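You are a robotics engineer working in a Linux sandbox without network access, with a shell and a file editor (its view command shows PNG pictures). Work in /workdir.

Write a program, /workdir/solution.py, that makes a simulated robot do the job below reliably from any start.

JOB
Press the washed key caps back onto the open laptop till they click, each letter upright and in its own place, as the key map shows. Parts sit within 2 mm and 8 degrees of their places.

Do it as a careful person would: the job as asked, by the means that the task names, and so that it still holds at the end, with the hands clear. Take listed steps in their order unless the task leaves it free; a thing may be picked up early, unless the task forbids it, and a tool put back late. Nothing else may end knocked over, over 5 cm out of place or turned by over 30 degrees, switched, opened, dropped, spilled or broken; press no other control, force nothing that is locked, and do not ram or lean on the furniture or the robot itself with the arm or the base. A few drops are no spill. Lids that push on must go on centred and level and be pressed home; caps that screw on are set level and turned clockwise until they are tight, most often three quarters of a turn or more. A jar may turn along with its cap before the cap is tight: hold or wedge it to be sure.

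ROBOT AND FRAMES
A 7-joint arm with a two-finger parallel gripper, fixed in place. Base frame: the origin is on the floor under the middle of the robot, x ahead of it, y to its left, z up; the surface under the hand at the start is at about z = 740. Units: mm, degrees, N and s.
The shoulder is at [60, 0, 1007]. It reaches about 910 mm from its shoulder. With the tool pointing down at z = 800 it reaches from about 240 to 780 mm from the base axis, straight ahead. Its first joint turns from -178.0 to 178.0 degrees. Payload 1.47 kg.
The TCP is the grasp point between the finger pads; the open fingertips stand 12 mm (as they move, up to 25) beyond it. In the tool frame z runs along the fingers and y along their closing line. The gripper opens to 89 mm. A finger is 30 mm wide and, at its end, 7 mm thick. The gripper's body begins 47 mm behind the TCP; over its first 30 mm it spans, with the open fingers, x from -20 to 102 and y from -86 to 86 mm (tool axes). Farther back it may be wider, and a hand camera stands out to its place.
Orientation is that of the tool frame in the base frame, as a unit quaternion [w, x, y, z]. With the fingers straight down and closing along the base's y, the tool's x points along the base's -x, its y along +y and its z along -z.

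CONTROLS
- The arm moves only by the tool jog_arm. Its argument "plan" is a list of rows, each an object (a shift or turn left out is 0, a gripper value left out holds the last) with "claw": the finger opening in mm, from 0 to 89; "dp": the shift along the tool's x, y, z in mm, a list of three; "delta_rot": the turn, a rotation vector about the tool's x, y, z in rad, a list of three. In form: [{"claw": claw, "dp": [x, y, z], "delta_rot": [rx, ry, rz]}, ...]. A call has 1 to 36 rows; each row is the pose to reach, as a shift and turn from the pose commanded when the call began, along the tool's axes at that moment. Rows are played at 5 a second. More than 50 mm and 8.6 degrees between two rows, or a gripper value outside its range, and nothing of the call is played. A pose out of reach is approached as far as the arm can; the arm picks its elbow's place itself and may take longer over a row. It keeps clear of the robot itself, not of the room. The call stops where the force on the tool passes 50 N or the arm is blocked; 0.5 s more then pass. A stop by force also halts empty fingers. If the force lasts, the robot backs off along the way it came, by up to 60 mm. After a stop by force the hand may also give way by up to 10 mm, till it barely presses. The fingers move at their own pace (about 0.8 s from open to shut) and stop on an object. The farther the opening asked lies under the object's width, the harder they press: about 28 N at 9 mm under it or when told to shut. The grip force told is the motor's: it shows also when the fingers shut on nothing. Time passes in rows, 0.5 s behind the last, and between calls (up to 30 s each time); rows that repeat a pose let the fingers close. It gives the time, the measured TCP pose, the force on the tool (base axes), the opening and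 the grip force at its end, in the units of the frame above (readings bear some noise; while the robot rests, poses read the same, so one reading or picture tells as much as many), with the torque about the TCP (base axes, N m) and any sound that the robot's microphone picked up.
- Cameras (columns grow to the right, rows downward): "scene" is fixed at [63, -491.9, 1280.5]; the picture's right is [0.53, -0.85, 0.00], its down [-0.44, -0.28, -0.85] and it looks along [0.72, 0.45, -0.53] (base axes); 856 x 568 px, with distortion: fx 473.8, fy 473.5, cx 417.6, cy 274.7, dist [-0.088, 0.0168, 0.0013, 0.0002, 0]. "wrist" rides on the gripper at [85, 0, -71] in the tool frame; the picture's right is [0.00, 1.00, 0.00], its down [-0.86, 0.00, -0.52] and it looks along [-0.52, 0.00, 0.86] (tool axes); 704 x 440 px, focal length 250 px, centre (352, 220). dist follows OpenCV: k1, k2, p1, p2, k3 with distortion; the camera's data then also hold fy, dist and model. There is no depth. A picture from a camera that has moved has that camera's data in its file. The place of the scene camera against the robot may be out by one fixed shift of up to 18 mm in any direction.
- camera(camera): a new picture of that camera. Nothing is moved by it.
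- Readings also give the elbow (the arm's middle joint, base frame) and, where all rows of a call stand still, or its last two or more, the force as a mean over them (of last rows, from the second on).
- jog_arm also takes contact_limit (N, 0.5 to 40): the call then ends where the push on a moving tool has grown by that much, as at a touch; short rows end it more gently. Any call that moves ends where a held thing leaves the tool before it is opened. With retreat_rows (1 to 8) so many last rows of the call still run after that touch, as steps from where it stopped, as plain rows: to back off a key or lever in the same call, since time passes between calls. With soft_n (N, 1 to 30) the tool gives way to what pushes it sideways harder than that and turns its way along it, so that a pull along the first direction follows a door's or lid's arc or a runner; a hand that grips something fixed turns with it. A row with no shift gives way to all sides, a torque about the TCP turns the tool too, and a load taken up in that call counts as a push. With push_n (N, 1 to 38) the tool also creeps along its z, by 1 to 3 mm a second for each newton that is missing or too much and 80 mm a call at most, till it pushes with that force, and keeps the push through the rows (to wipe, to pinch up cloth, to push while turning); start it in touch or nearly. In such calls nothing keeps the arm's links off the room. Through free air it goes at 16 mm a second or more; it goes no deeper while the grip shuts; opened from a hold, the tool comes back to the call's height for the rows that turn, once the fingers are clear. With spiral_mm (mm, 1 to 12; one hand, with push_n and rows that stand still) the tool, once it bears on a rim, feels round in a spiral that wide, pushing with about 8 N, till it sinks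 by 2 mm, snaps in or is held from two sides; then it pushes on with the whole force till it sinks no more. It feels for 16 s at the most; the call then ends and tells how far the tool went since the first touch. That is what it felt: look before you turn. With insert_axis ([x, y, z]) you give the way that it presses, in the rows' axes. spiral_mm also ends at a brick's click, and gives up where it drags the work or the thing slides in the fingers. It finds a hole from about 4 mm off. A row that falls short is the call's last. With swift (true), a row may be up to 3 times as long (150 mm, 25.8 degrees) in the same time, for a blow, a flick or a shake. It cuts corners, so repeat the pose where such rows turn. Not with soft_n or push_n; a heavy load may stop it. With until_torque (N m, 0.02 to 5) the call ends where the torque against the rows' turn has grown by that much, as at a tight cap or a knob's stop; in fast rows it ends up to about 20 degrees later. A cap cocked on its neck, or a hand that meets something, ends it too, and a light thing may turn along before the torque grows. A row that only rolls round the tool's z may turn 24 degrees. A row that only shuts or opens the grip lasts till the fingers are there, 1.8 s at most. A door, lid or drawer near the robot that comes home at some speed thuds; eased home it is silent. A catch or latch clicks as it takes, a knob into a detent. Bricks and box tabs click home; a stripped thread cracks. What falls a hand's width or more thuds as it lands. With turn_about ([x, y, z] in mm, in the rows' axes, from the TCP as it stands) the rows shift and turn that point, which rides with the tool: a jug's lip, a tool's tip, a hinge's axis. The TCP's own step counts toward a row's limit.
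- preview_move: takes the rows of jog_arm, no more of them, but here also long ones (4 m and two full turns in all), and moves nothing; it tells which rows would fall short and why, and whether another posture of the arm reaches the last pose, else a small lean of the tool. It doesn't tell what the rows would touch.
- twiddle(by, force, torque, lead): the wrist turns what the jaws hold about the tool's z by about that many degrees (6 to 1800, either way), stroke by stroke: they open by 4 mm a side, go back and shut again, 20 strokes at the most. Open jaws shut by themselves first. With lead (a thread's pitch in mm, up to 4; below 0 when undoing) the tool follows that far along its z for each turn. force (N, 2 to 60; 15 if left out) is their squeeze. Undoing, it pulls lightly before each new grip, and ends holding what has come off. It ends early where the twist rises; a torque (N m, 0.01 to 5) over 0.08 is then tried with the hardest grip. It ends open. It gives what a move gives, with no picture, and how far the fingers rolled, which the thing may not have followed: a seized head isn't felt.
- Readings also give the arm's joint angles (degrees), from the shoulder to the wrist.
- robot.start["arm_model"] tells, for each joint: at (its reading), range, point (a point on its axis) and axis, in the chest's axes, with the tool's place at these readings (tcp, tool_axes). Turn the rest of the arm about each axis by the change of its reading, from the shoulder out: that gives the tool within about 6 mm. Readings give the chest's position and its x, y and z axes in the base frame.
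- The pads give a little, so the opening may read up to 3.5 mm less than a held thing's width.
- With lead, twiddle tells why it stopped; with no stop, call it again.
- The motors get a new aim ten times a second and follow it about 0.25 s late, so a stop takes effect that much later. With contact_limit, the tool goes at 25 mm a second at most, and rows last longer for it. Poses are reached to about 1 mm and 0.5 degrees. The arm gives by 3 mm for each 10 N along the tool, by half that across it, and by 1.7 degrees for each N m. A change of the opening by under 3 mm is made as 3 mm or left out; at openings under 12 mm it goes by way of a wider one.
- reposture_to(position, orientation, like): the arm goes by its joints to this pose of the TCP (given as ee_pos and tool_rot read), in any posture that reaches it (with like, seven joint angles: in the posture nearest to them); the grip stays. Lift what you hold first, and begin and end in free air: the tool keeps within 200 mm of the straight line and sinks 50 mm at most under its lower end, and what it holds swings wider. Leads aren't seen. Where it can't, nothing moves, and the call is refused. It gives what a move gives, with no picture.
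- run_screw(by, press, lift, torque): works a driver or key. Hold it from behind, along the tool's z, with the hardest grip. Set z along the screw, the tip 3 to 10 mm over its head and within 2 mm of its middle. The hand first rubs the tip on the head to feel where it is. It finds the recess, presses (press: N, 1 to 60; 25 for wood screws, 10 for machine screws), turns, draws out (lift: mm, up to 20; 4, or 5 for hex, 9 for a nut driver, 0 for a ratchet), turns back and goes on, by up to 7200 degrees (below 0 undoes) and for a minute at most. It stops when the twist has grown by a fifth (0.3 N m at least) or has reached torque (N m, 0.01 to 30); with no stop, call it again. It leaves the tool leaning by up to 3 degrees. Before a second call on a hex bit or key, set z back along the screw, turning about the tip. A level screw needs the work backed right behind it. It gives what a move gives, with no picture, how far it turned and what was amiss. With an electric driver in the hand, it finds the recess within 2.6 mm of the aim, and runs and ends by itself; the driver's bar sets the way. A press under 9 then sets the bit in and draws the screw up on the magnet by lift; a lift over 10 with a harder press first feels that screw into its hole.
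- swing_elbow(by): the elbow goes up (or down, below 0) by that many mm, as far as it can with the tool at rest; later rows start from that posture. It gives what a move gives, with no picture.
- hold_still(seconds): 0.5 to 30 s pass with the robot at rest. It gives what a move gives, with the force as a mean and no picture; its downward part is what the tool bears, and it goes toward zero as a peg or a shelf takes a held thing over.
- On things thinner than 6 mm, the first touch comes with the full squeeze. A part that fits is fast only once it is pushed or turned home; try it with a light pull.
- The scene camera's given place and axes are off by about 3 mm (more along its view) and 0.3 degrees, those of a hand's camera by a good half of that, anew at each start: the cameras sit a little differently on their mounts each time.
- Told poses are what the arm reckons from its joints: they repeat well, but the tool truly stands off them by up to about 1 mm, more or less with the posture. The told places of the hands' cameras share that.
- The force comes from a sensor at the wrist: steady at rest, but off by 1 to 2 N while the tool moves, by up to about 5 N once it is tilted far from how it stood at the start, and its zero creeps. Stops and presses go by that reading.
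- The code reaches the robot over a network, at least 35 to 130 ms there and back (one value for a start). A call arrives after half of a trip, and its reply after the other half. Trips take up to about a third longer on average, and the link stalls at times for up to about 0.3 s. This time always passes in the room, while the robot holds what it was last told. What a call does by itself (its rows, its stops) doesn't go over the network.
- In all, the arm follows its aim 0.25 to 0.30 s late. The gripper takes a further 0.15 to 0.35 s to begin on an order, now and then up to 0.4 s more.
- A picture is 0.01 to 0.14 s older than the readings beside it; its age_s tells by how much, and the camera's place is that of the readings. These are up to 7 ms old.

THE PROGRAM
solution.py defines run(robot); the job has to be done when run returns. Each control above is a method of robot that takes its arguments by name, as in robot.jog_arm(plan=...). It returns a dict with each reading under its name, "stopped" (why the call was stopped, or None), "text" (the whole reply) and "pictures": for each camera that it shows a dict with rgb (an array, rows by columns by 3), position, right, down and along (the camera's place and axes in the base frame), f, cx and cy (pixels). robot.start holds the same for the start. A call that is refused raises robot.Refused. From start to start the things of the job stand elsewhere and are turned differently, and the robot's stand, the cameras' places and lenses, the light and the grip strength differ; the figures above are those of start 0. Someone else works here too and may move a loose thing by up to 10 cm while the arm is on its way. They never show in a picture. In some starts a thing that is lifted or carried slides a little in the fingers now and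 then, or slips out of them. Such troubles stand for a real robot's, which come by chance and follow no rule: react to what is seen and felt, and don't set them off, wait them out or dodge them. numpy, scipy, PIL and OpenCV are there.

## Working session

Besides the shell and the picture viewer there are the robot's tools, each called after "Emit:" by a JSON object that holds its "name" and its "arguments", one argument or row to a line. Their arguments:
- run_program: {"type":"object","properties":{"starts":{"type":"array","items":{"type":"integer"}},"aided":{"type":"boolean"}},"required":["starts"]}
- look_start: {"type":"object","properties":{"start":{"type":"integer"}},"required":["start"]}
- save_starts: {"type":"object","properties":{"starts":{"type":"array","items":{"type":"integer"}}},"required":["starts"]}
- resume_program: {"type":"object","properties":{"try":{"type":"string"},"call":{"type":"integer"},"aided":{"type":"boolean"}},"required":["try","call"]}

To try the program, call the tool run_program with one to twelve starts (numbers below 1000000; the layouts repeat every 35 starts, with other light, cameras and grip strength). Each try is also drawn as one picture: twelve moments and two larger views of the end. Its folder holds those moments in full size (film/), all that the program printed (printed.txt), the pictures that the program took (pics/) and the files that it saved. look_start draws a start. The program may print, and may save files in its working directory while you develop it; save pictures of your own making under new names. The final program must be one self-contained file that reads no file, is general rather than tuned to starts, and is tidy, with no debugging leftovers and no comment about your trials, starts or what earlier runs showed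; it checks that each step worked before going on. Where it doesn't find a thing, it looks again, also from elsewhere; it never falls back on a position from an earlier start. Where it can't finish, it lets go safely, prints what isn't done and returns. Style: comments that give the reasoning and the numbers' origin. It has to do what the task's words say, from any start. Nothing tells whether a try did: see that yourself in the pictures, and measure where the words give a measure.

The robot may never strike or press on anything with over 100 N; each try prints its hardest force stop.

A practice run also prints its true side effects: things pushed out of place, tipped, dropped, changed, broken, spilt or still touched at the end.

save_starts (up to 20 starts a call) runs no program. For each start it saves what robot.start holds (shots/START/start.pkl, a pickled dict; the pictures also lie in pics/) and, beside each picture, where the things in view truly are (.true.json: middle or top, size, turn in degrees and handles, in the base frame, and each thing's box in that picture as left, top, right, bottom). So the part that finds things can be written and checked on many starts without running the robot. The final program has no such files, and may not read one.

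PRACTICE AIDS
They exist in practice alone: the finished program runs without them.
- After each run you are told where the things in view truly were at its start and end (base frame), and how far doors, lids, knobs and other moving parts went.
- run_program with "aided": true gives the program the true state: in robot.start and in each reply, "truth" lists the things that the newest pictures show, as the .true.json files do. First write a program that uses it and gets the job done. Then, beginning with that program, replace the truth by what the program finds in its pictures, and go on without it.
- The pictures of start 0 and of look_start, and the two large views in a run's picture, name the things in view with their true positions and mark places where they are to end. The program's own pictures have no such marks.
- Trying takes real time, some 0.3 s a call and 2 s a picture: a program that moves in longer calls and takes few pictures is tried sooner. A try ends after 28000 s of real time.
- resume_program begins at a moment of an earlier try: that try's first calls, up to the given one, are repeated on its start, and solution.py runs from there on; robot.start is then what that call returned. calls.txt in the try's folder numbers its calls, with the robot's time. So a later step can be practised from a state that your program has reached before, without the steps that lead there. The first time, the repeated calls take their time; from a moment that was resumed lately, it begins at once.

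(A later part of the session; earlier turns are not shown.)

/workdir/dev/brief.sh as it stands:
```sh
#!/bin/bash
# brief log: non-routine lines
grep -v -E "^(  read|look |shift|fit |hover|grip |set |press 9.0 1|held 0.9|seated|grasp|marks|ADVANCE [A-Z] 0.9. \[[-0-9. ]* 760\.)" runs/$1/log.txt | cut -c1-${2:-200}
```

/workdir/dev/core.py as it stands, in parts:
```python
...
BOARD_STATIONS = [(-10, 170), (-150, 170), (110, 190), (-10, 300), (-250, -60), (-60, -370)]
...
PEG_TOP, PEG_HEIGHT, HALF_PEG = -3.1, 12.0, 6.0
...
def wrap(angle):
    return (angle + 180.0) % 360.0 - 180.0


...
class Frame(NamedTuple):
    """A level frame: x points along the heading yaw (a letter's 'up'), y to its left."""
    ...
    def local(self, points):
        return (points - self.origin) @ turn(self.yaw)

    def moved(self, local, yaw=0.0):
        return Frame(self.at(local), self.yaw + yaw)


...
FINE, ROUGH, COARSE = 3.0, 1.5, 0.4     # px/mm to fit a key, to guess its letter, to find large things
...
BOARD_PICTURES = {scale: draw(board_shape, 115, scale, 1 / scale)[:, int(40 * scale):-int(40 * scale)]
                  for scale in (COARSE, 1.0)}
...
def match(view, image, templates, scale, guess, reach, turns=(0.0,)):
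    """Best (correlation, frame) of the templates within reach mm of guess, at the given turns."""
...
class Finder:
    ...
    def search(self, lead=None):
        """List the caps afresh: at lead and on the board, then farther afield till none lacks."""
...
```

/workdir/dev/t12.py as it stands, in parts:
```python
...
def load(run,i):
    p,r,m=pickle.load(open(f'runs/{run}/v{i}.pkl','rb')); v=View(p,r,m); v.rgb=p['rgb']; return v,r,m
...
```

Emit:
{"name": "run_program", "arguments": {
  "starts": [6,11,13,16,22,23,25,26,27,28,29,30],
  "aided": true
}}

```text
start 6: the program ran to its end; ended at 531 s after 396 calls; force stops 0; side effects: none; picture: runs/019_start6/film.png
truly, at the start (base frame, mm): key cap middle [647.0, 74.0, 757.0], turned -98.0 degrees; key cap middle [602.0, 42.0, 757.0], turned -98.0 degrees; key cap middle [642.0, 37.0, 757.0], turned -98.0 degrees; key cap middle [716.0, -12.0, 757.0], turned -8.0 degrees; key cap middle [721.0, 26.0, 757.0], turned -98.0 degrees; key cap middle [766.0, 58.0, 757.0], turned -98.0 degrees; key cap middle [726.0, 64.0, 757.0], turned -98.0 degrees; key cap middle [637.0, -1.0, 757.0], turned -98.0 degrees; key cap middle [681.0, 31.0, 757.0], turned -8.0 degrees; key cap middle [687.0, 69.0, 757.0], turned -98.0 degrees; key cap middle [597.0, 5.0, 757.0], turned -98.0 degrees; key cap middle [761.0, 21.0, 757.0], turned 172.0 degrees; key cap middle [607.0, 80.0, 757.0], turned -8.0 degrees; key cap middle [676.0, -6.0, 757.0], turned 172.0 degrees; key cap middle [756.0, -17.0, 757.0], turned -98.0 degrees; white drying board middle [681.0, 31.0, 749.0], turned -98.0 degrees
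truly, at the end (base frame, mm): key cap middle [782.0, -125.0, 760.0], turned -92.0 degrees; key cap middle [782.0, -144.0, 760.0], turned -91.0 degrees; key cap middle [782.0, -163.0, 760.0], turned -91.0 degrees; key cap middle [782.0, -182.0, 760.0], turned -89.0 degrees; key cap middle [782.0, -201.0, 760.0], turned -88.0 degrees; key cap middle [763.0, -130.0, 760.0], turned -90.0 degrees; key cap middle [763.0, -149.0, 760.0], turned -90.0 degrees; key cap middle [763.0, -168.0, 760.0], turned -91.0 degrees; key cap middle [763.0, -187.0, 760.0], turned -90.0 degrees; key cap middle [763.0, -206.0, 760.0], turned -93.0 degrees; key cap middle [744.0, -140.0, 760.0], turned -90.0 degrees; key cap middle [744.0, -159.0, 760.0], turned -90.0 degrees; key cap middle [744.0, -178.0, 760.0], turned -88.0 degrees; key cap middle [744.0, -197.0, 760.0], turned -89.0 degrees; key cap middle [744.0, -216.0, 760.0], turned -92.0 degrees; open laptop middle [801.0, -225.0, 814.0], turned -90.0 degrees
All caps have clicked into their places.

start 11: the program ran to its end; ended at 504 s after 406 calls; force stops 0; side effects: none; picture: runs/019_start11/film.png
truly, at the start (base frame, mm): key cap middle [650.0, 98.0, 757.0], turned -110.0 degrees; key cap middle [600.0, 76.0, 757.0], turned -110.0 degrees; key cap middle [637.0, 63.0, 757.0], turned -110.0 degrees; key cap middle [700.0, 0.0, 757.0], turned -20.0 degrees; key cap middle [713.0, 35.0, 757.0], turned -110.0 degrees; key cap middle [763.0, 57.0, 757.0], turned -110.0 degrees; key cap middle [726.0, 71.0, 757.0], turned -110.0 degrees; key cap middle [624.0, 27.0, 757.0], turned -110.0 degrees; key cap middle [675.0, 49.0, 757.0], turned -20.0 degrees; key cap middle [688.0, 85.0,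 757.0], turned -110.0 degrees; key cap middle [587.0, 41.0, 757.0], turned -110.0 degrees; key cap middle [750.0, 22.0, 757.0], turned 160.0 degrees; key cap middle [613.0, 112.0, 757.0], turned -20.0 degrees; key cap middle [662.0, 13.0, 757.0], turned 160.0 degrees; key cap middle [737.0, -14.0, 757.0], turned -110.0 degrees; open laptop middle [651.0, -225.0, 814.0], turned -90.0 degrees
truly, at the end (base frame, mm): key cap middle [632.0, -125.0, 760.0], turned -90.0 degrees; key cap middle [632.0, -144.0, 760.0], turned -90.0 degrees; key cap middle [632.0, -163.0, 760.0], turned -90.0 degrees; key cap middle [632.0, -182.0, 760.0], turned -90.0 degrees; key cap middle [632.0, -201.0, 760.0], turned -89.0 degrees; key cap middle [613.0, -130.0, 760.0], turned -89.0 degrees; key cap middle [613.0, -149.0, 760.0], turned -87.0 degrees; key cap middle [613.0, -168.0, 760.0], turned -91.0 degrees; key cap middle [613.0, -187.0, 760.0], turned -89.0 degrees; key cap middle [613.0, -206.0, 760.0], turned -89.0 degrees; key cap middle [594.0, -140.0, 760.0], turned -90.0 degrees; key cap middle [594.0, -159.0, 760.0], turned -90.0 degrees; key cap middle [594.0, -178.0, 760.0], turned -90.0 degrees; key cap middle [594.0, -197.0, 760.0], turned -88.0 degrees; key cap middle [594.0, -216.0, 760.0], turned -90.0 degrees; open laptop middle [651.0, -225.0, 814.0], turned -90.0 degrees
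All caps have clicked into their places.

start 13: the program ran to its end; ended at 683 s after 508 calls; force stops 0; side effects: none; picture: runs/019_start13/film.png
truly, at the start (base frame, mm): key cap middle [461.0, -32.0, 757.0], turned -81.0 degrees; key cap middle [428.0, -76.0, 757.0], turned -81.0 degrees; key cap middle [467.0, -70.0, 757.0], turned -81.0 degrees; key cap middle [552.0, -94.0, 757.0], turned 9.0 degrees; key cap middle [546.0, -57.0, 757.0], turned -81.0 degrees; key cap middle [579.0, -13.0, 757.0], turned -81.0 degrees; key cap middle [540.0, -19.0, 757.0], turned -81.0 degrees; key cap middle [473.0, -107.0, 757.0], turned -81.0 degrees; key cap middle [507.0, -63.0, 757.0], turned 9.0 degrees; key cap middle [500.0, -26.0, 757.0], turned -81.0 degrees; key cap middle [434.0, -114.0, 757.0], turned -81.0 degrees; key cap middle [586.0, -50.0, 757.0], turned -171.0 degrees; key cap middle [422.0, -39.0, 757.0], turned 9.0 degrees; key cap middle [513.0, -101.0, 757.0], turned -171.0 degrees; key cap middle [592.0, -88.0, 757.0], turned -81.0 degrees; kit tray middle [555.0, 210.0, 757.0], turned -90.0 degrees
truly, at the end (base frame, mm): key cap middle [582.0, -225.0, 760.0], turned -90.0 degrees; key cap middle [582.0, -244.0, 760.0], turned -92.0 degrees; key cap middle [582.0, -263.0, 760.0], turned -90.0 degrees; key cap middle [582.0, -282.0, 760.0], turned -90.0 degrees; key cap middle [582.0, -301.0, 760.0], turned -90.0 degrees; key cap middle [563.0, -230.0, 760.0], turned -91.0 degrees; key cap middle [563.0, -249.0, 760.0], turned -90.0 degrees; key cap middle [563.0, -268.0, 760.0], turned -92.0 degrees; key cap middle [563.0, -287.0, 760.0], turned -91.0 degrees; key cap middle [563.0, -306.0, 760.0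], turned -89.0 degrees; key cap middle [544.0, -240.0, 760.0], turned -89.0 degrees; key cap middle [544.0, -259.0, 760.0], turned -90.0 degrees; key cap middle [544.0, -278.0, 760.0], turned -90.0 degrees; key cap middle [544.0, -297.0, 760.0], turned -89.0 degrees; key cap middle [544.0, -316.0, 760.0], turned -89.0 degrees; open laptop middle [601.0, -325.0, 814.0], turned -90.0 degrees
Cap Q: stopped in row 10: the held thing left the tool.
All caps have clicked into their places.

start 16: the program ran to its end; ended at 506 s after 400 calls; force stops 0; side effects: none; picture: runs/019_start16/film.png
truly, at the start (base frame, mm): key cap middle [641.0, 134.0, 757.0], turned -82.0 degrees; key cap middle [607.0, 91.0, 757.0], turned -82.0 degrees; key cap middle [646.0, 97.0, 757.0], turned -82.0 degrees; key cap middle [731.0, 70.0, 757.0], turned 8.0 degrees; key cap middle [726.0, 107.0, 757.0], turned -82.0 degrees; key cap middle [760.0, 150.0, 757.0], turned -82.0 degrees; key cap middle [721.0, 145.0, 757.0], turned -82.0 degrees; key cap middle [652.0, 59.0, 757.0], turned -82.0 degrees; key cap middle [686.0, 102.0, 757.0], turned 8.0 degrees; key cap middle [681.0, 140.0, 757.0], turned -82.0 degrees; key cap middle [612.0, 53.0, 757.0], turned -82.0 degrees; key cap middle [765.0, 113.0, 757.0], turned -172.0 degrees; key cap middle [602.0, 129.0, 757.0], turned 8.0 degrees; key cap middle [691.0, 64.0, 757.0], turned -172.0 degrees; key cap middle [770.0, 75.0, 757.0], turned -82.0 degrees; kit tray middle [705.0, 360.0, 757.0], turned -90.0 degrees
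truly, at the end (base frame, mm): key cap middle [732.0, -75.0, 760.0], turned -89.0 degrees; key cap middle [732.0, -94.0, 760.0], turned -90.0 degrees; key cap middle [732.0, -113.0, 760.0], turned -90.0 degrees; key cap middle [732.0, -132.0, 760.0], turned -90.0 degrees; key cap middle [732.0, -151.0, 760.0], turned -89.0 degrees; key cap middle [713.0, -80.0, 760.0], turned -89.0 degrees; key cap middle [713.0, -99.0, 760.0], turned -91.0 degrees; key cap middle [713.0, -118.0, 760.0], turned -88.0 degrees; key cap middle [713.0, -137.0, 760.0], turned -90.0 degrees; key cap middle [713.0, -156.0, 760.0], turned -89.0 degrees; key cap middle [694.0, -90.0, 760.0], turned -91.0 degrees; key cap middle [694.0, -109.0, 760.0], turned -91.0 degrees; key cap middle [694.0, -128.0, 760.0], turned -89.0 degrees; key cap middle [694.0, -147.0, 760.0], turned -90.0 degrees; key cap middle [694.0, -166.0, 760.0], turned -90.0 degrees; open laptop middle [751.0, -175.0, 814.0], turned -90.0 degrees
All caps have clicked into their places.

start 22: the program ran to its end; ended at 490 s after 399 calls; force stops 0; side effects: none; picture: runs/019_start22/film.png
truly, at the start (base frame, mm): key cap middle [606.0, 80.0, 757.0], turned -104.0 degrees; key cap middle [559.0, 52.0, 757.0], turned -104.0 degrees; key cap middle [597.0, 43.0, 757.0], turned -104.0 degrees; key cap middle [666.0, -13.0, 757.0], turned -14.0 degrees; key cap middle [675.0, 24.0, 757.0], turned -104.0 degrees; key cap middle [723.0, 51.0, 757.0], turned -104.0 degrees; key cap middle [684.0, 61.0, 757.0], turned -104.0 degrees; key cap middle [588.0, 6.0, 757.0], turned -104.0 degrees; key cap middle [636.0, 33.0, 757.0], turned -14.0 degrees; key cap middle [645.0, 70.0, 757.0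], turned -104.0 degrees; key cap middle [549.0, 15.0, 757.0], turned -104.0 degrees; key cap middle [714.0, 14.0, 757.0], turned 166.0 degrees; key cap middle [568.0, 89.0, 757.0], turned -14.0 degrees; key cap middle [627.0, -4.0, 757.0], turned 166.0 degrees; key cap middle [705.0, -23.0, 757.0], turned -104.0 degrees; white drying board middle [636.0, 33.0, 749.0], turned -104.0 degrees
truly, at the end (base frame, mm): key cap middle [732.0, -125.0, 760.0], turned -87.0 degrees; key cap middle [732.0, -144.0, 760.0], turned -90.0 degrees; key cap middle [732.0, -163.0, 760.0], turned -91.0 degrees; key cap middle [732.0, -182.0, 760.0], turned -90.0 degrees; key cap middle [732.0, -201.0, 760.0], turned -90.0 degrees; key cap middle [713.0, -130.0, 760.0], turned -90.0 degrees; key cap middle [713.0, -149.0, 760.0], turned -90.0 degrees; key cap middle [713.0, -168.0, 760.0], turned -90.0 degrees; key cap middle [713.0, -187.0, 760.0], turned -90.0 degrees; key cap middle [713.0, -206.0, 760.0], turned -90.0 degrees; key cap middle [694.0, -140.0, 760.0], turned -90.0 degrees; key cap middle [694.0, -159.0, 760.0], turned -90.0 degrees; key cap middle [694.0, -178.0, 760.0], turned -90.0 degrees; key cap middle [694.0, -197.0, 760.0], turned -92.0 degrees; key cap middle [694.0, -216.0, 760.0], turned -89.0 degrees; open laptop middle [751.0, -225.0, 814.0], turned -90.0 degrees
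All caps have clicked into their places.

start 23: the program ran to its end; ended at 500 s after 404 calls; force stops 0; side effects: none; picture: runs/019_start23/film.png
truly, at the start (base frame, mm): key cap middle [643.0, 12.0, 757.0], turned -71.0 degrees; key cap middle [618.0, -37.0, 757.0], turned -71.0 degrees; key cap middle [656.0, -24.0, 757.0], turned -71.0 degrees; key cap middle [744.0, -33.0, 757.0], turned 19.0 degrees; key cap middle [731.0, 3.0, 757.0], turned -71.0 degrees; key cap middle [757.0, 52.0, 757.0], turned -71.0 degrees; key cap middle [719.0, 39.0, 757.0], turned -71.0 degrees; key cap middle [669.0, -60.0, 757.0], turned -71.0 degrees; key cap middle [694.0, -10.0, 757.0], turned 19.0 degrees; key cap middle [681.0, 25.0, 757.0], turned -71.0 degrees; key cap middle [631.0, -73.0, 757.0], turned -71.0 degrees; key cap middle [769.0, 16.0, 757.0], turned -161.0 degrees; key cap middle [606.0, -1.0, 757.0], turned 19.0 degrees; key cap middle [706.0, -46.0, 757.0], turned -161.0 degrees; key cap middle [782.0, -20.0, 757.0], turned -71.0 degrees; white drying board middle [694.0, -10.0, 749.0], turned -71.0 degrees
truly, at the end (base frame, mm): key cap middle [732.0, -175.0, 760.0], turned -89.0 degrees; key cap middle [732.0, -194.0, 760.0], turned -90.0 degrees; key cap middle [732.0, -213.0, 760.0], turned -90.0 degrees; key cap middle [732.0, -232.0, 760.0], turned -93.0 degrees; key cap middle [732.0, -251.0, 760.0], turned -89.0 degrees; key cap middle [713.0, -180.0, 760.0], turned -90.0 degrees; key cap middle [713.0, -199.0, 760.0], turned -90.0 degrees; key cap middle [713.0, -218.0, 760.0], turned -90.0 degrees; key cap middle [713.0, -237.0, 760.0], turned -90.0 degrees; key cap middle [713.0, -256.0, 760.0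], turned -91.0 degrees; key cap middle [694.0, -190.0, 760.0], turned -89.0 degrees; key cap middle [694.0, -209.0, 760.0], turned -90.0 degrees; key cap middle [694.0, -228.0, 760.0], turned -88.0 degrees; key cap middle [694.0, -247.0, 760.0], turned -89.0 degrees; key cap middle [694.0, -266.0, 760.0], turned -89.0 degrees; open laptop middle [751.0, -275.0, 814.0], turned -90.0 degrees
All caps have clicked into their places.

start 25: the program ran to its end; ended at 506 s after 391 calls; force stops 0; side effects: none; picture: runs/019_start25/film.png
truly, at the start (base frame, mm): key cap middle [556.0, 166.0, 757.0], turned -91.0 degrees; key cap middle [515.0, 129.0, 757.0], turned -91.0 degrees; key cap middle [555.0, 128.0, 757.0], turned -91.0 degrees; key cap middle [635.0, 89.0, 757.0], turned -1.0 degrees; key cap middle [635.0, 127.0, 757.0], turned -91.0 degrees; key cap middle [676.0, 164.0, 757.0], turned -91.0 degrees; key cap middle [636.0, 164.0, 757.0], turned -91.0 degrees; key cap middle [555.0, 90.0, 757.0], turned -91.0 degrees; key cap middle [595.0, 127.0, 757.0], turned -1.0 degrees; key cap middle [596.0, 165.0, 757.0], turned -91.0 degrees; key cap middle [515.0, 91.0, 757.0], turned -91.0 degrees; key cap middle [675.0, 126.0, 757.0], turned 179.0 degrees; key cap middle [516.0, 167.0, 757.0], turned -1.0 degrees; key cap middle [595.0, 89.0, 757.0], turned 179.0 degrees; key cap middle [675.0, 88.0, 757.0], turned -91.0 degrees; white drying board middle [595.0, 127.0, 749.0], turned -91.0 degrees
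truly, at the end (base frame, mm): key cap middle [632.0, -75.0, 760.0], turned -91.0 degrees; key cap middle [632.0, -94.0, 760.0], turned -90.0 degrees; key cap middle [632.0, -113.0, 760.0], turned -90.0 degrees; key cap middle [632.0, -132.0, 760.0], turned -88.0 degrees; key cap middle [632.0, -151.0, 760.0], turned -90.0 degrees; key cap middle [613.0, -80.0, 760.0], turned -91.0 degrees; key cap middle [613.0, -99.0, 760.0], turned -90.0 degrees; key cap middle [613.0, -118.0, 760.0], turned -90.0 degrees; key cap middle [613.0, -137.0, 760.0], turned -90.0 degrees; key cap middle [613.0, -156.0, 760.0], turned -92.0 degrees; key cap middle [594.0, -90.0, 760.0], turned -90.0 degrees; key cap middle [594.0, -109.0, 760.0], turned -89.0 degrees; key cap middle [594.0, -128.0, 760.0], turned -90.0 degrees; key cap middle [594.0, -147.0, 760.0], turned -90.0 degrees; key cap middle [594.0, -166.0, 760.0], turned -89.0 degrees; open laptop middle [651.0, -175.0, 814.0], turned -90.0 degrees
All caps have clicked into their places.

start 26: the program ran to its end; ended at 514 s after 397 calls; force stops 0; side effects: none; picture: runs/019_start26/film.png
truly, at the start (base frame, mm): key cap middle [587.0, 176.0, 757.0], turned -78.0 degrees; key cap middle [555.0, 131.0, 757.0], turned -78.0 degrees; key cap middle [594.0, 139.0, 757.0], turned -78.0 degrees; key cap middle [680.0, 117.0, 757.0], turned 12.0 degrees; key cap middle [673.0, 155.0, 757.0], turned -78.0 degrees; key cap middle [704.0, 200.0, 757.0], turned -78.0 degrees; key cap middle [665.0, 192.0, 757.0], turned -78.0 degrees; key cap middle [602.0, 101.0, 757.0], turned -78.0 degrees; key cap middle [634.0, 147.0, 757.0], turned 12.0 degrees; key cap middle [626.0, 184.0, 757.0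], turned -78.0 degrees; key cap middle [563.0, 93.0, 757.0], turned -78.0 degrees; key cap middle [712.0, 163.0, 757.0], turned -168.0 degrees; key cap middle [548.0, 168.0, 757.0], turned 12.0 degrees; key cap middle [641.0, 109.0, 757.0], turned -168.0 degrees; key cap middle [720.0, 125.0, 757.0], turned -78.0 degrees
truly, at the end (base frame, mm): key cap middle [732.0, -25.0, 760.0], turned -88.0 degrees; key cap middle [732.0, -44.0, 760.0], turned -89.0 degrees; key cap middle [732.0, -63.0, 760.0], turned -89.0 degrees; key cap middle [732.0, -82.0, 760.0], turned -89.0 degrees; key cap middle [732.0, -101.0, 760.0], turned -90.0 degrees; key cap middle [713.0, -30.0, 760.0], turned -89.0 degrees; key cap middle [713.0, -49.0, 760.0], turned -91.0 degrees; key cap middle [713.0, -68.0, 760.0], turned -89.0 degrees; key cap middle [713.0, -87.0, 760.0], turned -90.0 degrees; key cap middle [713.0, -106.0, 760.0], turned -89.0 degrees; key cap middle [694.0, -40.0, 760.0], turned -92.0 degrees; key cap middle [694.0, -59.0, 760.0], turned -91.0 degrees; key cap middle [694.0, -78.0, 760.0], turned -89.0 degrees; key cap middle [694.0, -97.0, 760.0], turned -90.0 degrees; key cap middle [694.0, -116.0, 760.0], turned -89.0 degrees; open laptop middle [751.0, -125.0, 814.0], turned -90.0 degrees
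All caps have clicked into their places.

start 27: the program ran to its end; ended at 517 s after 403 calls; force stops 0; side effects: none; picture: runs/019_start27/film.png
truly, at the start (base frame, mm): key cap middle [510.0, 184.0, 757.0], turned -89.0 degrees; key cap middle [470.0, 146.0, 757.0], turned -89.0 degrees; key cap middle [510.0, 146.0, 757.0], turned -89.0 degrees; key cap middle [591.0, 109.0, 757.0], turned 1.0 degrees; key cap middle [590.0, 147.0, 757.0], turned -89.0 degrees; key cap middle [630.0, 185.0, 757.0], turned -89.0 degrees; key cap middle [590.0, 185.0, 757.0], turned -89.0 degrees; key cap middle [511.0, 108.0, 757.0], turned -89.0 degrees; key cap middle [550.0, 146.0, 757.0], turned 1.0 degrees; key cap middle [550.0, 184.0, 757.0], turned -89.0 degrees; key cap middle [471.0, 108.0, 757.0], turned -89.0 degrees; key cap middle [630.0, 147.0, 757.0], turned -179.0 degrees; key cap middle [470.0, 184.0, 757.0], turned 1.0 degrees; key cap middle [551.0, 108.0, 757.0], turned -179.0 degrees; key cap middle [631.0, 109.0, 757.0], turned -89.0 degrees; white drying board middle [550.0, 146.0, 749.0], turned -89.0 degrees
truly, at the end (base frame, mm): key cap middle [632.0, -25.0, 760.0], turned -89.0 degrees; key cap middle [632.0, -44.0, 760.0], turned -90.0 degrees; key cap middle [632.0, -63.0, 760.0], turned -91.0 degrees; key cap middle [632.0, -82.0, 760.0], turned -91.0 degrees; key cap middle [632.0, -101.0, 760.0], turned -91.0 degrees; key cap middle [613.0, -30.0, 760.0], turned -90.0 degrees; key cap middle [613.0, -49.0, 760.0], turned -89.0 degrees; key cap middle [613.0, -68.0, 760.0], turned -92.0 degrees; key cap middle [613.0, -87.0, 760.0], turned -90.0 degrees; key cap middle [613.0, -106.0, 760.0],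 turned -89.0 degrees; key cap middle [594.0, -40.0, 760.0], turned -90.0 degrees; key cap middle [594.0, -59.0, 760.0], turned -89.0 degrees; key cap middle [594.0, -78.0, 760.0], turned -92.0 degrees; key cap middle [594.0, -97.0, 760.0], turned -89.0 degrees; key cap middle [594.0, -116.0, 760.0], turned -91.0 degrees; open laptop middle [651.0, -125.0, 814.0], turned -90.0 degrees
All caps have clicked into their places.

start 28: the program ran to its end; ended at 635 s after 499 calls; force stops 0; side effects: none; picture: runs/019_start28/film.png
truly, at the start (base frame, mm): key cap middle [585.0, 106.0, 757.0], turned -117.0 degrees; key cap middle [532.0, 90.0, 757.0], turned -117.0 degrees; key cap middle [568.0, 72.0, 757.0], turned -117.0 degrees; key cap middle [622.0, 2.0, 757.0], turned -27.0 degrees; key cap middle [640.0, 36.0, 757.0], turned -117.0 degrees; key cap middle [692.0, 52.0, 757.0], turned -117.0 degrees; key cap middle [657.0, 70.0, 757.0], turned -117.0 degrees; key cap middle [551.0, 38.0, 757.0], turned -117.0 degrees; key cap middle [604.0, 54.0, 757.0], turned -27.0 degrees; key cap middle [621.0, 88.0, 757.0], turned -117.0 degrees; key cap middle [515.0, 56.0, 757.0], turned -117.0 degrees; key cap middle [675.0, 18.0, 757.0], turned 153.0 degrees; key cap middle [550.0, 124.0, 757.0], turned -27.0 degrees; key cap middle [587.0, 20.0, 757.0], turned 153.0 degrees; key cap middle [658.0, -16.0, 757.0], turned -117.0 degrees; open laptop middle [701.0, -225.0, 814.0], turned -90.0 degrees
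truly, at the end (base frame, mm): key cap middle [682.0, -125.0, 760.0], turned -90.0 degrees; key cap middle [682.0, -144.0, 760.0], turned -90.0 degrees; key cap middle [682.0, -163.0, 760.0], turned -89.0 degrees; key cap middle [682.0, -182.0, 760.0], turned -90.0 degrees; key cap middle [682.0, -201.0, 760.0], turned -89.0 degrees; key cap middle [663.0, -130.0, 760.0], turned -90.0 degrees; key cap middle [663.0, -149.0, 760.0], turned -91.0 degrees; key cap middle [663.0, -168.0, 760.0], turned -92.0 degrees; key cap middle [663.0, -187.0, 760.0], turned -89.0 degrees; key cap middle [663.0, -206.0, 760.0], turned -90.0 degrees; key cap middle [644.0, -140.0, 760.0], turned -90.0 degrees; key cap middle [644.0, -159.0, 760.0], turned -90.0 degrees; key cap middle [644.0, -178.0, 760.0], turned -90.0 degrees; key cap middle [644.0, -197.0, 760.0], turned -90.0 degrees; key cap middle [644.0, -216.0, 760.0], turned -90.0 degrees; open laptop middle [701.0, -225.0, 814.0], turned -90.0 degrees
Cap C: stopped in row 10: the held thing left the tool.
All caps have clicked into their places.

start 29: the program ran to its end; ended at 530 s after 396 calls; force stops 0; side effects: none; picture: runs/019_start29/film.png
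truly, at the start (base frame, mm): key cap middle [525.0, 47.0, 757.0], turned -77.0 degrees; key cap middle [495.0, 1.0, 757.0], turned -77.0 degrees; key cap middle [533.0, 10.0, 757.0], turned -77.0 degrees; key cap middle [620.0, -9.0, 757.0], turned 13.0 degrees; key cap middle [611.0, 28.0, 757.0], turned -77.0 degrees; key cap middle [642.0, 74.0, 757.0], turned -77.0 degrees; key cap middle [603.0, 65.0, 757.0], turned -77.0 degrees; key cap middle [542.0, -27.0, 757.0], turned -77.0 degrees; key cap middle [572.0, 19.0, 757.0], turned 13.0 degrees; key cap middle [564.0, 56.0, 757.0], turned -77.0 degrees; key cap middle [503.0, -36.0, 757.0], turned -77.0 degrees; key cap middle [650.0, 37.0, 757.0], turned -167.0 degrees; key cap middle [486.0, 38.0, 757.0], turned 13.0 degrees; key cap middle [581.0, -18.0, 757.0], turned -167.0 degrees; key cap middle [659.0, 0.0, 757.0], turned -77.0 degrees; open laptop middle [601.0, -275.0, 814.0], turned -90.0 degrees
truly, at the end (base frame, mm): key cap middle [582.0, -175.0, 760.0], turned -90.0 degrees; key cap middle [582.0, -194.0, 760.0], turned -90.0 degrees; key cap middle [582.0, -213.0, 760.0], turned -91.0 degrees; key cap middle [582.0, -232.0, 760.0], turned -90.0 degrees; key cap middle [582.0, -251.0, 760.0], turned -91.0 degrees; key cap middle [563.0, -180.0, 760.0], turned -90.0 degrees; key cap middle [563.0, -199.0, 760.0], turned -93.0 degrees; key cap middle [563.0, -218.0, 760.0], turned -89.0 degrees; key cap middle [563.0, -237.0, 760.0], turned -90.0 degrees; key cap middle [563.0, -256.0, 760.0], turned -90.0 degrees; key cap middle [544.0, -190.0, 760.0], turned -90.0 degrees; key cap middle [544.0, -209.0, 760.0], turned -90.0 degrees; key cap middle [544.0, -228.0, 760.0], turned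 -91.0 degrees; key cap middle [544.0, -247.0, 760.0], turned -90.0 degrees; key cap middle [544.0, -266.0, 760.0], turned -89.0 degrees; open laptop middle [601.0, -275.0, 814.0], turned -90.0 degrees
All caps have clicked into their places.

start 30: the program ran to its end; ended at 516 s after 394 calls; force stops 0; side effects: none; picture: runs/019_start30/film.png
truly, at the start (base frame, mm): key cap middle [664.0, 161.0, 757.0], turned -83.0 degrees; key cap middle [629.0, 118.0, 757.0], turned -83.0 degrees; key cap middle [669.0, 123.0, 757.0], turned -83.0 degrees; key cap middle [753.0, 95.0, 757.0], turned 7.0 degrees; key cap middle [748.0, 133.0, 757.0], turned -83.0 degrees; key cap middle [783.0, 176.0, 757.0], turned -83.0 degrees; key cap middle [743.0, 171.0, 757.0], turned -83.0 degrees; key cap middle [673.0, 85.0, 757.0], turned -83.0 degrees; key cap middle [708.0, 128.0, 757.0], turned 7.0 degrees; key cap middle [703.0, 166.0, 757.0], turned -83.0 degrees; key cap middle [634.0, 80.0, 757.0], turned -83.0 degrees; key cap middle [788.0, 138.0, 757.0], turned -173.0 degrees; key cap middle [624.0, 155.0, 757.0], turned 7.0 degrees; key cap middle [713.0, 90.0, 757.0], turned -173.0 degrees; key cap middle [792.0, 100.0, 757.0], turned -83.0 degrees; kit tray middle [705.0, 360.0, 757.0], turned -90.0 degrees
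truly, at the end (base frame, mm): key cap middle [732.0, -75.0, 760.0], turned -90.0 degrees; key cap middle [732.0, -94.0, 760.0], turned -90.0 degrees; key cap middle [732.0, -113.0, 760.0], turned -90.0 degrees; key cap middle [732.0, -132.0, 760.0], turned -89.0 degrees; key cap middle [732.0, -151.0, 760.0], turned -91.0 degrees; key cap middle [713.0, -80.0, 760.0], turned -89.0 degrees; key cap middle [713.0, -99.0, 760.0], turned -90.0 degrees; key cap middle [713.0, -118.0, 760.0], turned -91.0 degrees; key cap middle [713.0, -137.0, 760.0], turned -89.0 degrees; key cap middle [713.0, -156.0, 760.0], turned -91.0 degrees; key cap middle [694.0, -90.0, 760.0], turned -93.0 degrees; key cap middle [694.0, -109.0, 760.0], turned -91.0 degrees; key cap middle [694.0, -128.0, 760.0], turned -90.0 degrees; key cap middle [694.0, -147.0, 760.0], turned -89.0 degrees; key cap middle [694.0, -166.0, 760.0], turned -90.0 degrees; open laptop middle [751.0, -175.0, 814.0], turned -90.0 degrees
All caps have clicked into their places.
```

```bash
cd /workdir; for n in 13 28; do echo == $n; dev/brief.sh 019_start$n 170 | tail -n +6; done; for n in 6 11 16 22 23 25 26 27 29 30; do echo == $n; dev/brief.sh 019_start$n 100| grep -v -E "^(keyboard|touch|seen|Frame|board|CAPS \[\] 15 15|held 0.8)"; done; cat > dev/stats.py <<'E'
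import sys,re,glob,numpy as np
rows={k:[] for k in ('hover','rival','held','heldoff','seated','seatoff','press','board','marks')}
for f in sorted(sum((glob.glob(f'runs/{p}_start*/log.txt') for p in sys.argv[1:]),[])):
    for l in open(f):
        v=[float(x) for x in re.findall(r'-?\d+\.?\d*(?:e[-+]\d+)?',l)]
        if l.startswith('hover'): rows['hover'].append(v[0]); rows['rival'].append(v[0]-v[1])
        if l.startswith('held'): rows['held'].append(v[0]); rows['heldoff'].append(np.hypot(v[1],v[2]))
        if l.startswith('seated'): rows['seated'].append(v[0]); rows['seatoff'].append(np.hypot(v[1],v[2]))
        if l.startswith('press') and v[1]>0: rows['press'].append(v[4])
        if l.startswith('board'): rows['board'].append(v[0])
        if l.startswith('shift'): rows['marks'].append(v[0])
for k,v in rows.items(): v=np.sort(v); print(k,len(v),v[:5].round(2),np.median(v).round(2),v[-5:].round(2))
E
python3 dev/stats.py 019
```

```text
== 13
CAPS [] 15 15
TROUBLE stopped in row 10: the held thing left the tool
follow [-0.17  0.25  0.  ] -0.01
board 0.74 [506.7 -63.4 758.3] 9.6 [ True  True  True  True]
CAPS [('Q', 0.99, [498.0, -121.0, 753.0])] 15 15
ADVANCE Q 0.98 [ 497.7 -121.   752.1] 13 [16. 16.]
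GRAB -52 askew 0 lean 0.0 hold [-9.  -0.  22.3] opening 28 edge [-82.   95.6 -14.4]
follow [ 0.24 -0.38  0.  ] -0.04
board 0.75 [506.4 -63.3 758.3] 9.6 [ True  True  True  True]
CAPS [('Q', 0.98, [471.0, -216.0, 761.0])] 15 15
== 28
CAPS [] 15 15
TROUBLE stopped in row 10: the held thing left the tool
follow [-0.37 -0.31  0.  ] 0.1
board 0.86 [603.3  53.7 758.3] -26.9 [ True  True  True  True]
CAPS [('C', 0.98, [524.0, 34.0, 753.0])] 7 7
ADVANCE C 0.97 [524.5  34.5 753.1] 63 [16. 16.]
GRAB -52 askew 0 lean 0.0 hold [ 9.   0.  21.4] opening 28 edge [-161.7  151.2  -14.4]
follow [-0.07 -0.4   0.  ] 0.08
board 0.88 [603.4  53.8 758.3] -26.9 [ True  True  True  True]
CAPS [('C', 0.98, [571.0, -115.0, 761.0])] 7 7
== 6
ADVANCE Q 0.99 [647.5  75.2 761.1] 354 [16. 16.]
ADVANCE A 0.99 [766.1  58.9 761.1] 352 [16. 16.]
ADVANCE Z 0.99 [597.2   5.1 761.1] 352 [16. 16.]
ADVANCE W 0.98 [602.5  42.8 761.1] 352 [16. 16.]
ADVANCE S 0.99 [726.4  64.7 761.1] 353 [16. 16.]
ADVANCE X 0.98 [760.9  21.3 761.1] 263 [16. 16.]
ADVANCE E 0.99 [642.   38.  761.1] 353 [16. 16.]
ADVANCE D 0.99 [ 6.373e+02 -3.000e-01  7.611e+02] 353 [16. 16.]
ADVANCE C 0.99 [607.5  80.4 761.1] 81 [16. 16.]
ADVANCE R 0.99 [716.  -10.5 761.1] 84 [16. 16.]
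ADVANCE F 0.99 [681.9  32.3 761.1] 83 [16. 16.]
ADVANCE V 0.99 [676.9  -5.7 761.1] 263 [16. 16.]
ADVANCE T 0.98 [721.4  26.9 761.1] 351 [16. 16.]
ADVANCE G 0.99 [687.   69.8 761.1] 351 [16. 16.]
ADVANCE B 0.99 [755.7 -16.  761.1] 350 [16. 16.]
== 11
ADVANCE R 0.98 [ 6.995e+02 -3.000e-01  7.605e+02] 70 [16. 16.]
== 16
held 0.774 [ 0.06 -0.07  0.01] 1.3 16.4 [-15.0, 42.4, 0.0, 86.6, 3.2, 43.2, -17.3]
== 22
== 23
== 25
== 26
== 27
== 29
ADVANCE B 0.97 [ 6.590e+02 -4.000e-01  7.604e+02] 12 [16. 16.]
== 30
hover 182 [0.82 0.84 0.84 0.86 0.86] 0.96 [0.98 0.98 0.98 0.99 0.99]
rival 182 [-0.02 -0.01  0.    0.01  0.02] 0.13 [0.25 0.26 0.27 0.27 0.27]
held 180 [0.77 0.8  0.81 0.85 0.86] 0.94 [0.98 0.98 0.98 0.98 0.99]
heldoff 180 [0.06 0.06 0.06 0.07 0.08] 0.41 [1.34 1.71 1.75 1.8  2.08]
seated 360 [0.88 0.9  0.9  0.9  0.9 ] 0.97 [0.99 0.99 0.99 0.99 0.99]
seatoff 360 [0.   0.01 0.01 0.01 0.01] 0.3 [0.88 0.88 0.9  0.98 1.01]
press 180 [0.25 0.25 0.25 0.35 0.35] 0.96 [1.17 1.17 1.25 1.26 1.27]
board 16 [0.63 0.64 0.67 0.69 0.69] 0.71 [0.74 0.75 0.77 0.86 0.88]
marks 372 [4. 4. 4. 4. 5.] 10.5 [15. 15. 15. 15. 15.]
```

```bash
cd /workdir; grep -H -E "^board 0.6[0-5]" runs/019_*/log.txt; grep -H -B2 -E "^hover 0.8[0-6]" runs/019_*/log.txt | cut -c1-130; grep -H -B3 "^held 0.7" runs/019_*/log.txt | cut -c1-130
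```

```text
runs/019_start16/log.txt:board 0.64 [686.1 101.8 758.2] 7.7 [ True  True  True  True]
runs/019_start26/log.txt:board 0.63 [633.5 146.2 758.6] 11.7 [ True  True  True  True]
runs/019_start16/log.txt-grasp Z -173 -180 0.0
runs/019_start16/log.txt-look 16 120
runs/019_start16/log.txt:hover 0.845 rival 0.655 [-0.04 -0.21  0.  ] 2.9 [2.5, 29.1, 3.4, 108.1, -2.8, 42.8, 0.7]
--
runs/019_start16/log.txt-grasp X -172 -90 -8.0
runs/019_start16/log.txt-look 25 210
runs/019_start16/log.txt:hover 0.856 rival 0.673 [-0.02 -0.66  0.  ] -0.4 [8.1, 56.0, 1.7, 63.2, -2.1, 52.8, 2.6]
--
runs/019_start22/log.txt-grasp R -194 -270 0.0
runs/019_start22/log.txt-look 37 317
runs/019_start22/log.txt:hover 0.864 rival 0.819 [0.66 0.07 0.  ] 1.8 [3.2, 37.8, -5.2, 93.7, 4.1, 48.6, 10.1]
--
runs/019_start22/log.txt-grasp B -193 -180 0.0
runs/019_start22/log.txt-look 52 462
runs/019_start22/log.txt:hover 0.86 rival 0.868 [-0.07  0.68  0.  ] 2.7 [2.0, 45.1, -5.4, 80.9, 4.6, 54.0, 8.7]
--
runs/019_start25/log.txt-grasp B -181 -180 0.0
runs/019_start25/log.txt-look 52 478
runs/019_start25/log.txt:hover 0.841 rival 0.857 [1.1  0.08 0.  ] 3.2 [6.8, 40.4, 1.7, 88.8, -1.7, 50.7, 10.0]
--
runs/019_start29/log.txt-grasp X -167 -90 0.0
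runs/019_start29/log.txt-look 25 207
runs/019_start29/log.txt:hover 0.823 rival 0.608 [-1.2 -0.3  0. ] -0.4 [7.3, 35.4, -4.2, 97.5, 3.0, 47.2, -10.9]
runs/019_start16/log.txt-hover 0.902 rival 0.871 [-0.78 -0.19  0.  ] 3.0 [5.8, 56.2, 0.6, 62.8, -1.0, 53.1, 1.2]
runs/019_start16/log.txt-grip 16.4 17.0 [ 0.5 -0.4 -0.4] [0.7, 0.7, 0.1]
runs/019_start16/log.txt-look 53 488
runs/019_start16/log.txt:held 0.774 [ 0.06 -0.07  0.01] 1.3 16.4 [-15.0, 42.4, 0.0, 86.6, 3.2, 43.2, -17.3]
```

```bash
cd /workdir; python3 - <<'E'
import sys,pickle,cv2,numpy as np
ims=[]
for run,i in (('019_start16',5),('019_start26',5),('019_start25',52),('019_start16',53)):
    p,r,m=pickle.load(open(f'runs/{run}/v{i}.pkl','rb')); ims.append(p['rgb'][...,::-1])
cv2.imwrite('out/show.png',np.vstack([np.hstack(ims[:2]),np.hstack(ims[2:])]))
E
```

```text
(no output)
```

View /workdir/out/show.png

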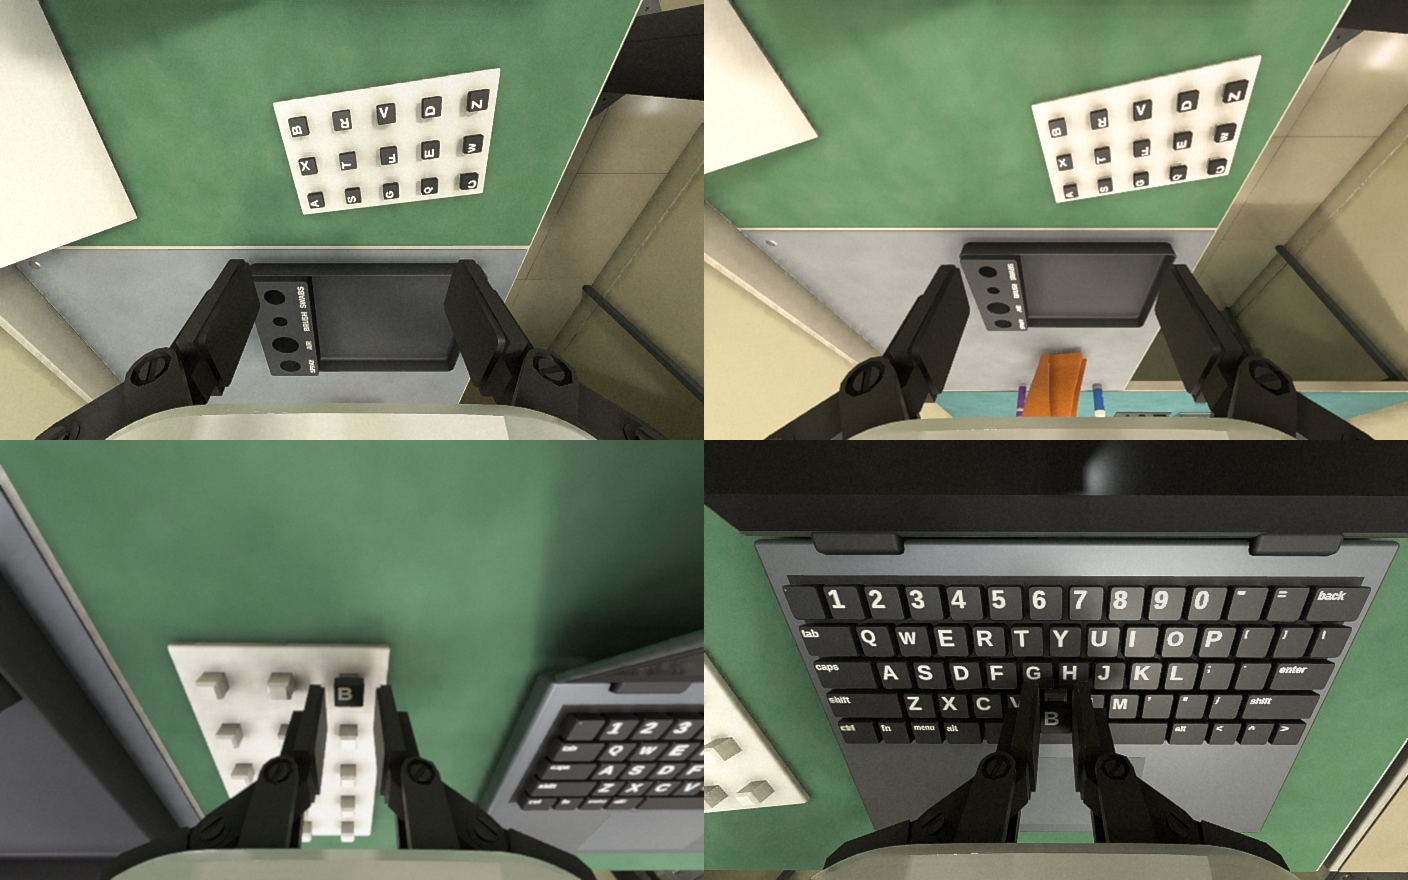

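```bash
cd /workdir; cat > dev/t23.py <<'E'
import sys; sys.path.insert(0,'dev')
from t12 import *
import glob
for f in sorted(glob.glob('runs/019_start*/log.txt')):
    run=f.split('/')[1]; log=open(f).read()
    m=re.search(r'\nFrame\(origin=array\(\[([^\]]*)\]\), yaw=np.float64\(([^)]*)\)\)',log)
    lap=Frame(np.array(list(map(float,m[1].split(',')))),float(m[2]))
    v,r,_=load(run,5); b=[t for t in r['truth'] if 'board' in t['name']][0]
    caps=np.mean([t['centre'] for t in r['truth'] if 'cap' in t['name']],0)
    out=[]
    for white in (v.white,cv2.morphologyEx(v.white,cv2.MORPH_CLOSE,np.ones((27,27)))):
        row=[]
        for st in BOARD_STATIONS:
            plate=lap.moved([*st,PEG_TOP-12])
            s0,plate=match(v,white,[BOARD_PICTURES[COARSE]],COARSE,plate,130,np.arange(-90.,90,4))
            s,plate=match(v,white,[BOARD_PICTURES[1.0]],1.0,plate,8,np.arange(-4.,5))
            e=(plate.origin-caps)[:2]
            if not row: row.append(f"{s0:.2f} {s:.2f} {e.round(1)} {wrap(2*(plate.yaw-b['yaw']-90))/2:.1f}")
            elif np.hypot(*e)>10: row.append(f"{s:.2f}")
        out.append(' '.join(row))
    v,r,_=load(run,1); white=cv2.morphologyEx(v.white,cv2.MORPH_CLOSE,np.ones((27,27)))
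    s0,plate=match(v,white,[BOARD_PICTURES[COARSE]],COARSE,lap.moved([-100,-100,-15]),130,np.arange(-90.,90,4))
    print(run,' | '.join(out),'| laptop',round(s0,2),lap.local(plate.origin).round())
E
python3 dev/t23.py
```

```text
019_start11 0.64 0.69 [ 0.3 -0.2] 0.0 0.67 0.53 0.23 | 0.95 0.98 [ 0.4 -0.3] -0.0 0.66 0.53 0.37 | laptop 0.62 [-55. -71. -15.]
019_start13 0.68 0.71 [ 0.2 -0.3] 0.6 0.67 0.44 0.00 | 0.98 0.99 [ 0.2 -0.3] 0.5 0.69 0.40 0.00 | laptop 0.54 [-249. -170.  -15.]
019_start16 0.60 0.64 [-0.  -0.2] -0.3 0.63 0.29 0.00 | 0.96 0.98 [ 0.  -0.2] -0.3 0.74 0.37 0.00 | laptop 0.53 [-245. -150.  -15.]
019_start22 0.68 0.70 [0.9 0.1] 0.3 0.73 0.54 0.24 | 0.96 0.97 [0.9 0.2] 0.4 0.73 0.53 0.35 | laptop 0.61 [  1. -38. -15.]
019_start23 0.68 0.73 [-0.2  0.1] 0.5 0.70 0.57 0.26 | 0.96 0.98 [-0.3  0.2] 0.5 0.59 0.20 | laptop 0.59 [-57. -74. -15.]
019_start25 0.72 0.74 [0.5 1.6] -0.5 0.60 0.41 0.00 | 0.97 0.99 [0.5 1.6] -0.5 0.83 0.38 0.00 | laptop 0.59 [-246. -144.  -15.]
019_start26 0.58 0.63 [-0.1 -0.5] -0.3 0.54 0.68 0.29 0.00 | 0.94 0.97 [-0.3 -0.6] -0.4 0.56 0.44 0.00 | laptop 0.64 [-250. -161.  -15.]
019_start27 0.67 0.71 [-0.   0.4] -0.3 0.63 0.27 0.00 | 0.96 0.99 [-0.   0.3] -0.3 0.65 0.34 0.00 | laptop 0.61 [-249. -165.  -15.]
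019_start28 0.67 0.70 [-0.3 -0.4] 0.1 0.73 0.57 0.29 | 0.97 0.98 [-0.2 -0.5] 0.2 0.73 0.57 0.23 | laptop 0.63 [-58. -75. -15.]
019_start29 0.65 0.69 [ 0.7 -0.5] -0.1 0.57 0.68 0.57 0.26 | 0.94 0.96 [ 0.7 -0.6] -0.1 0.58 0.21 | laptop 0.62 [-57. -76. -15.]
019_start30 0.62 0.67 [-0.3 -0.8] 0.4 0.65 0.35 0.00 | 0.92 0.94 [-0.1 -0.6] 0.4 0.35 0.00 | laptop 0.54 [  2. -55. -15.]
019_start6 0.73 0.77 [0.3 0.1] 0.4 0.57 0.62 0.30 | 0.95 0.98 [0.3 0.1] 0.4 0.49 0.62 0.35 | laptop 0.59 [  1. -37. -15.]
```

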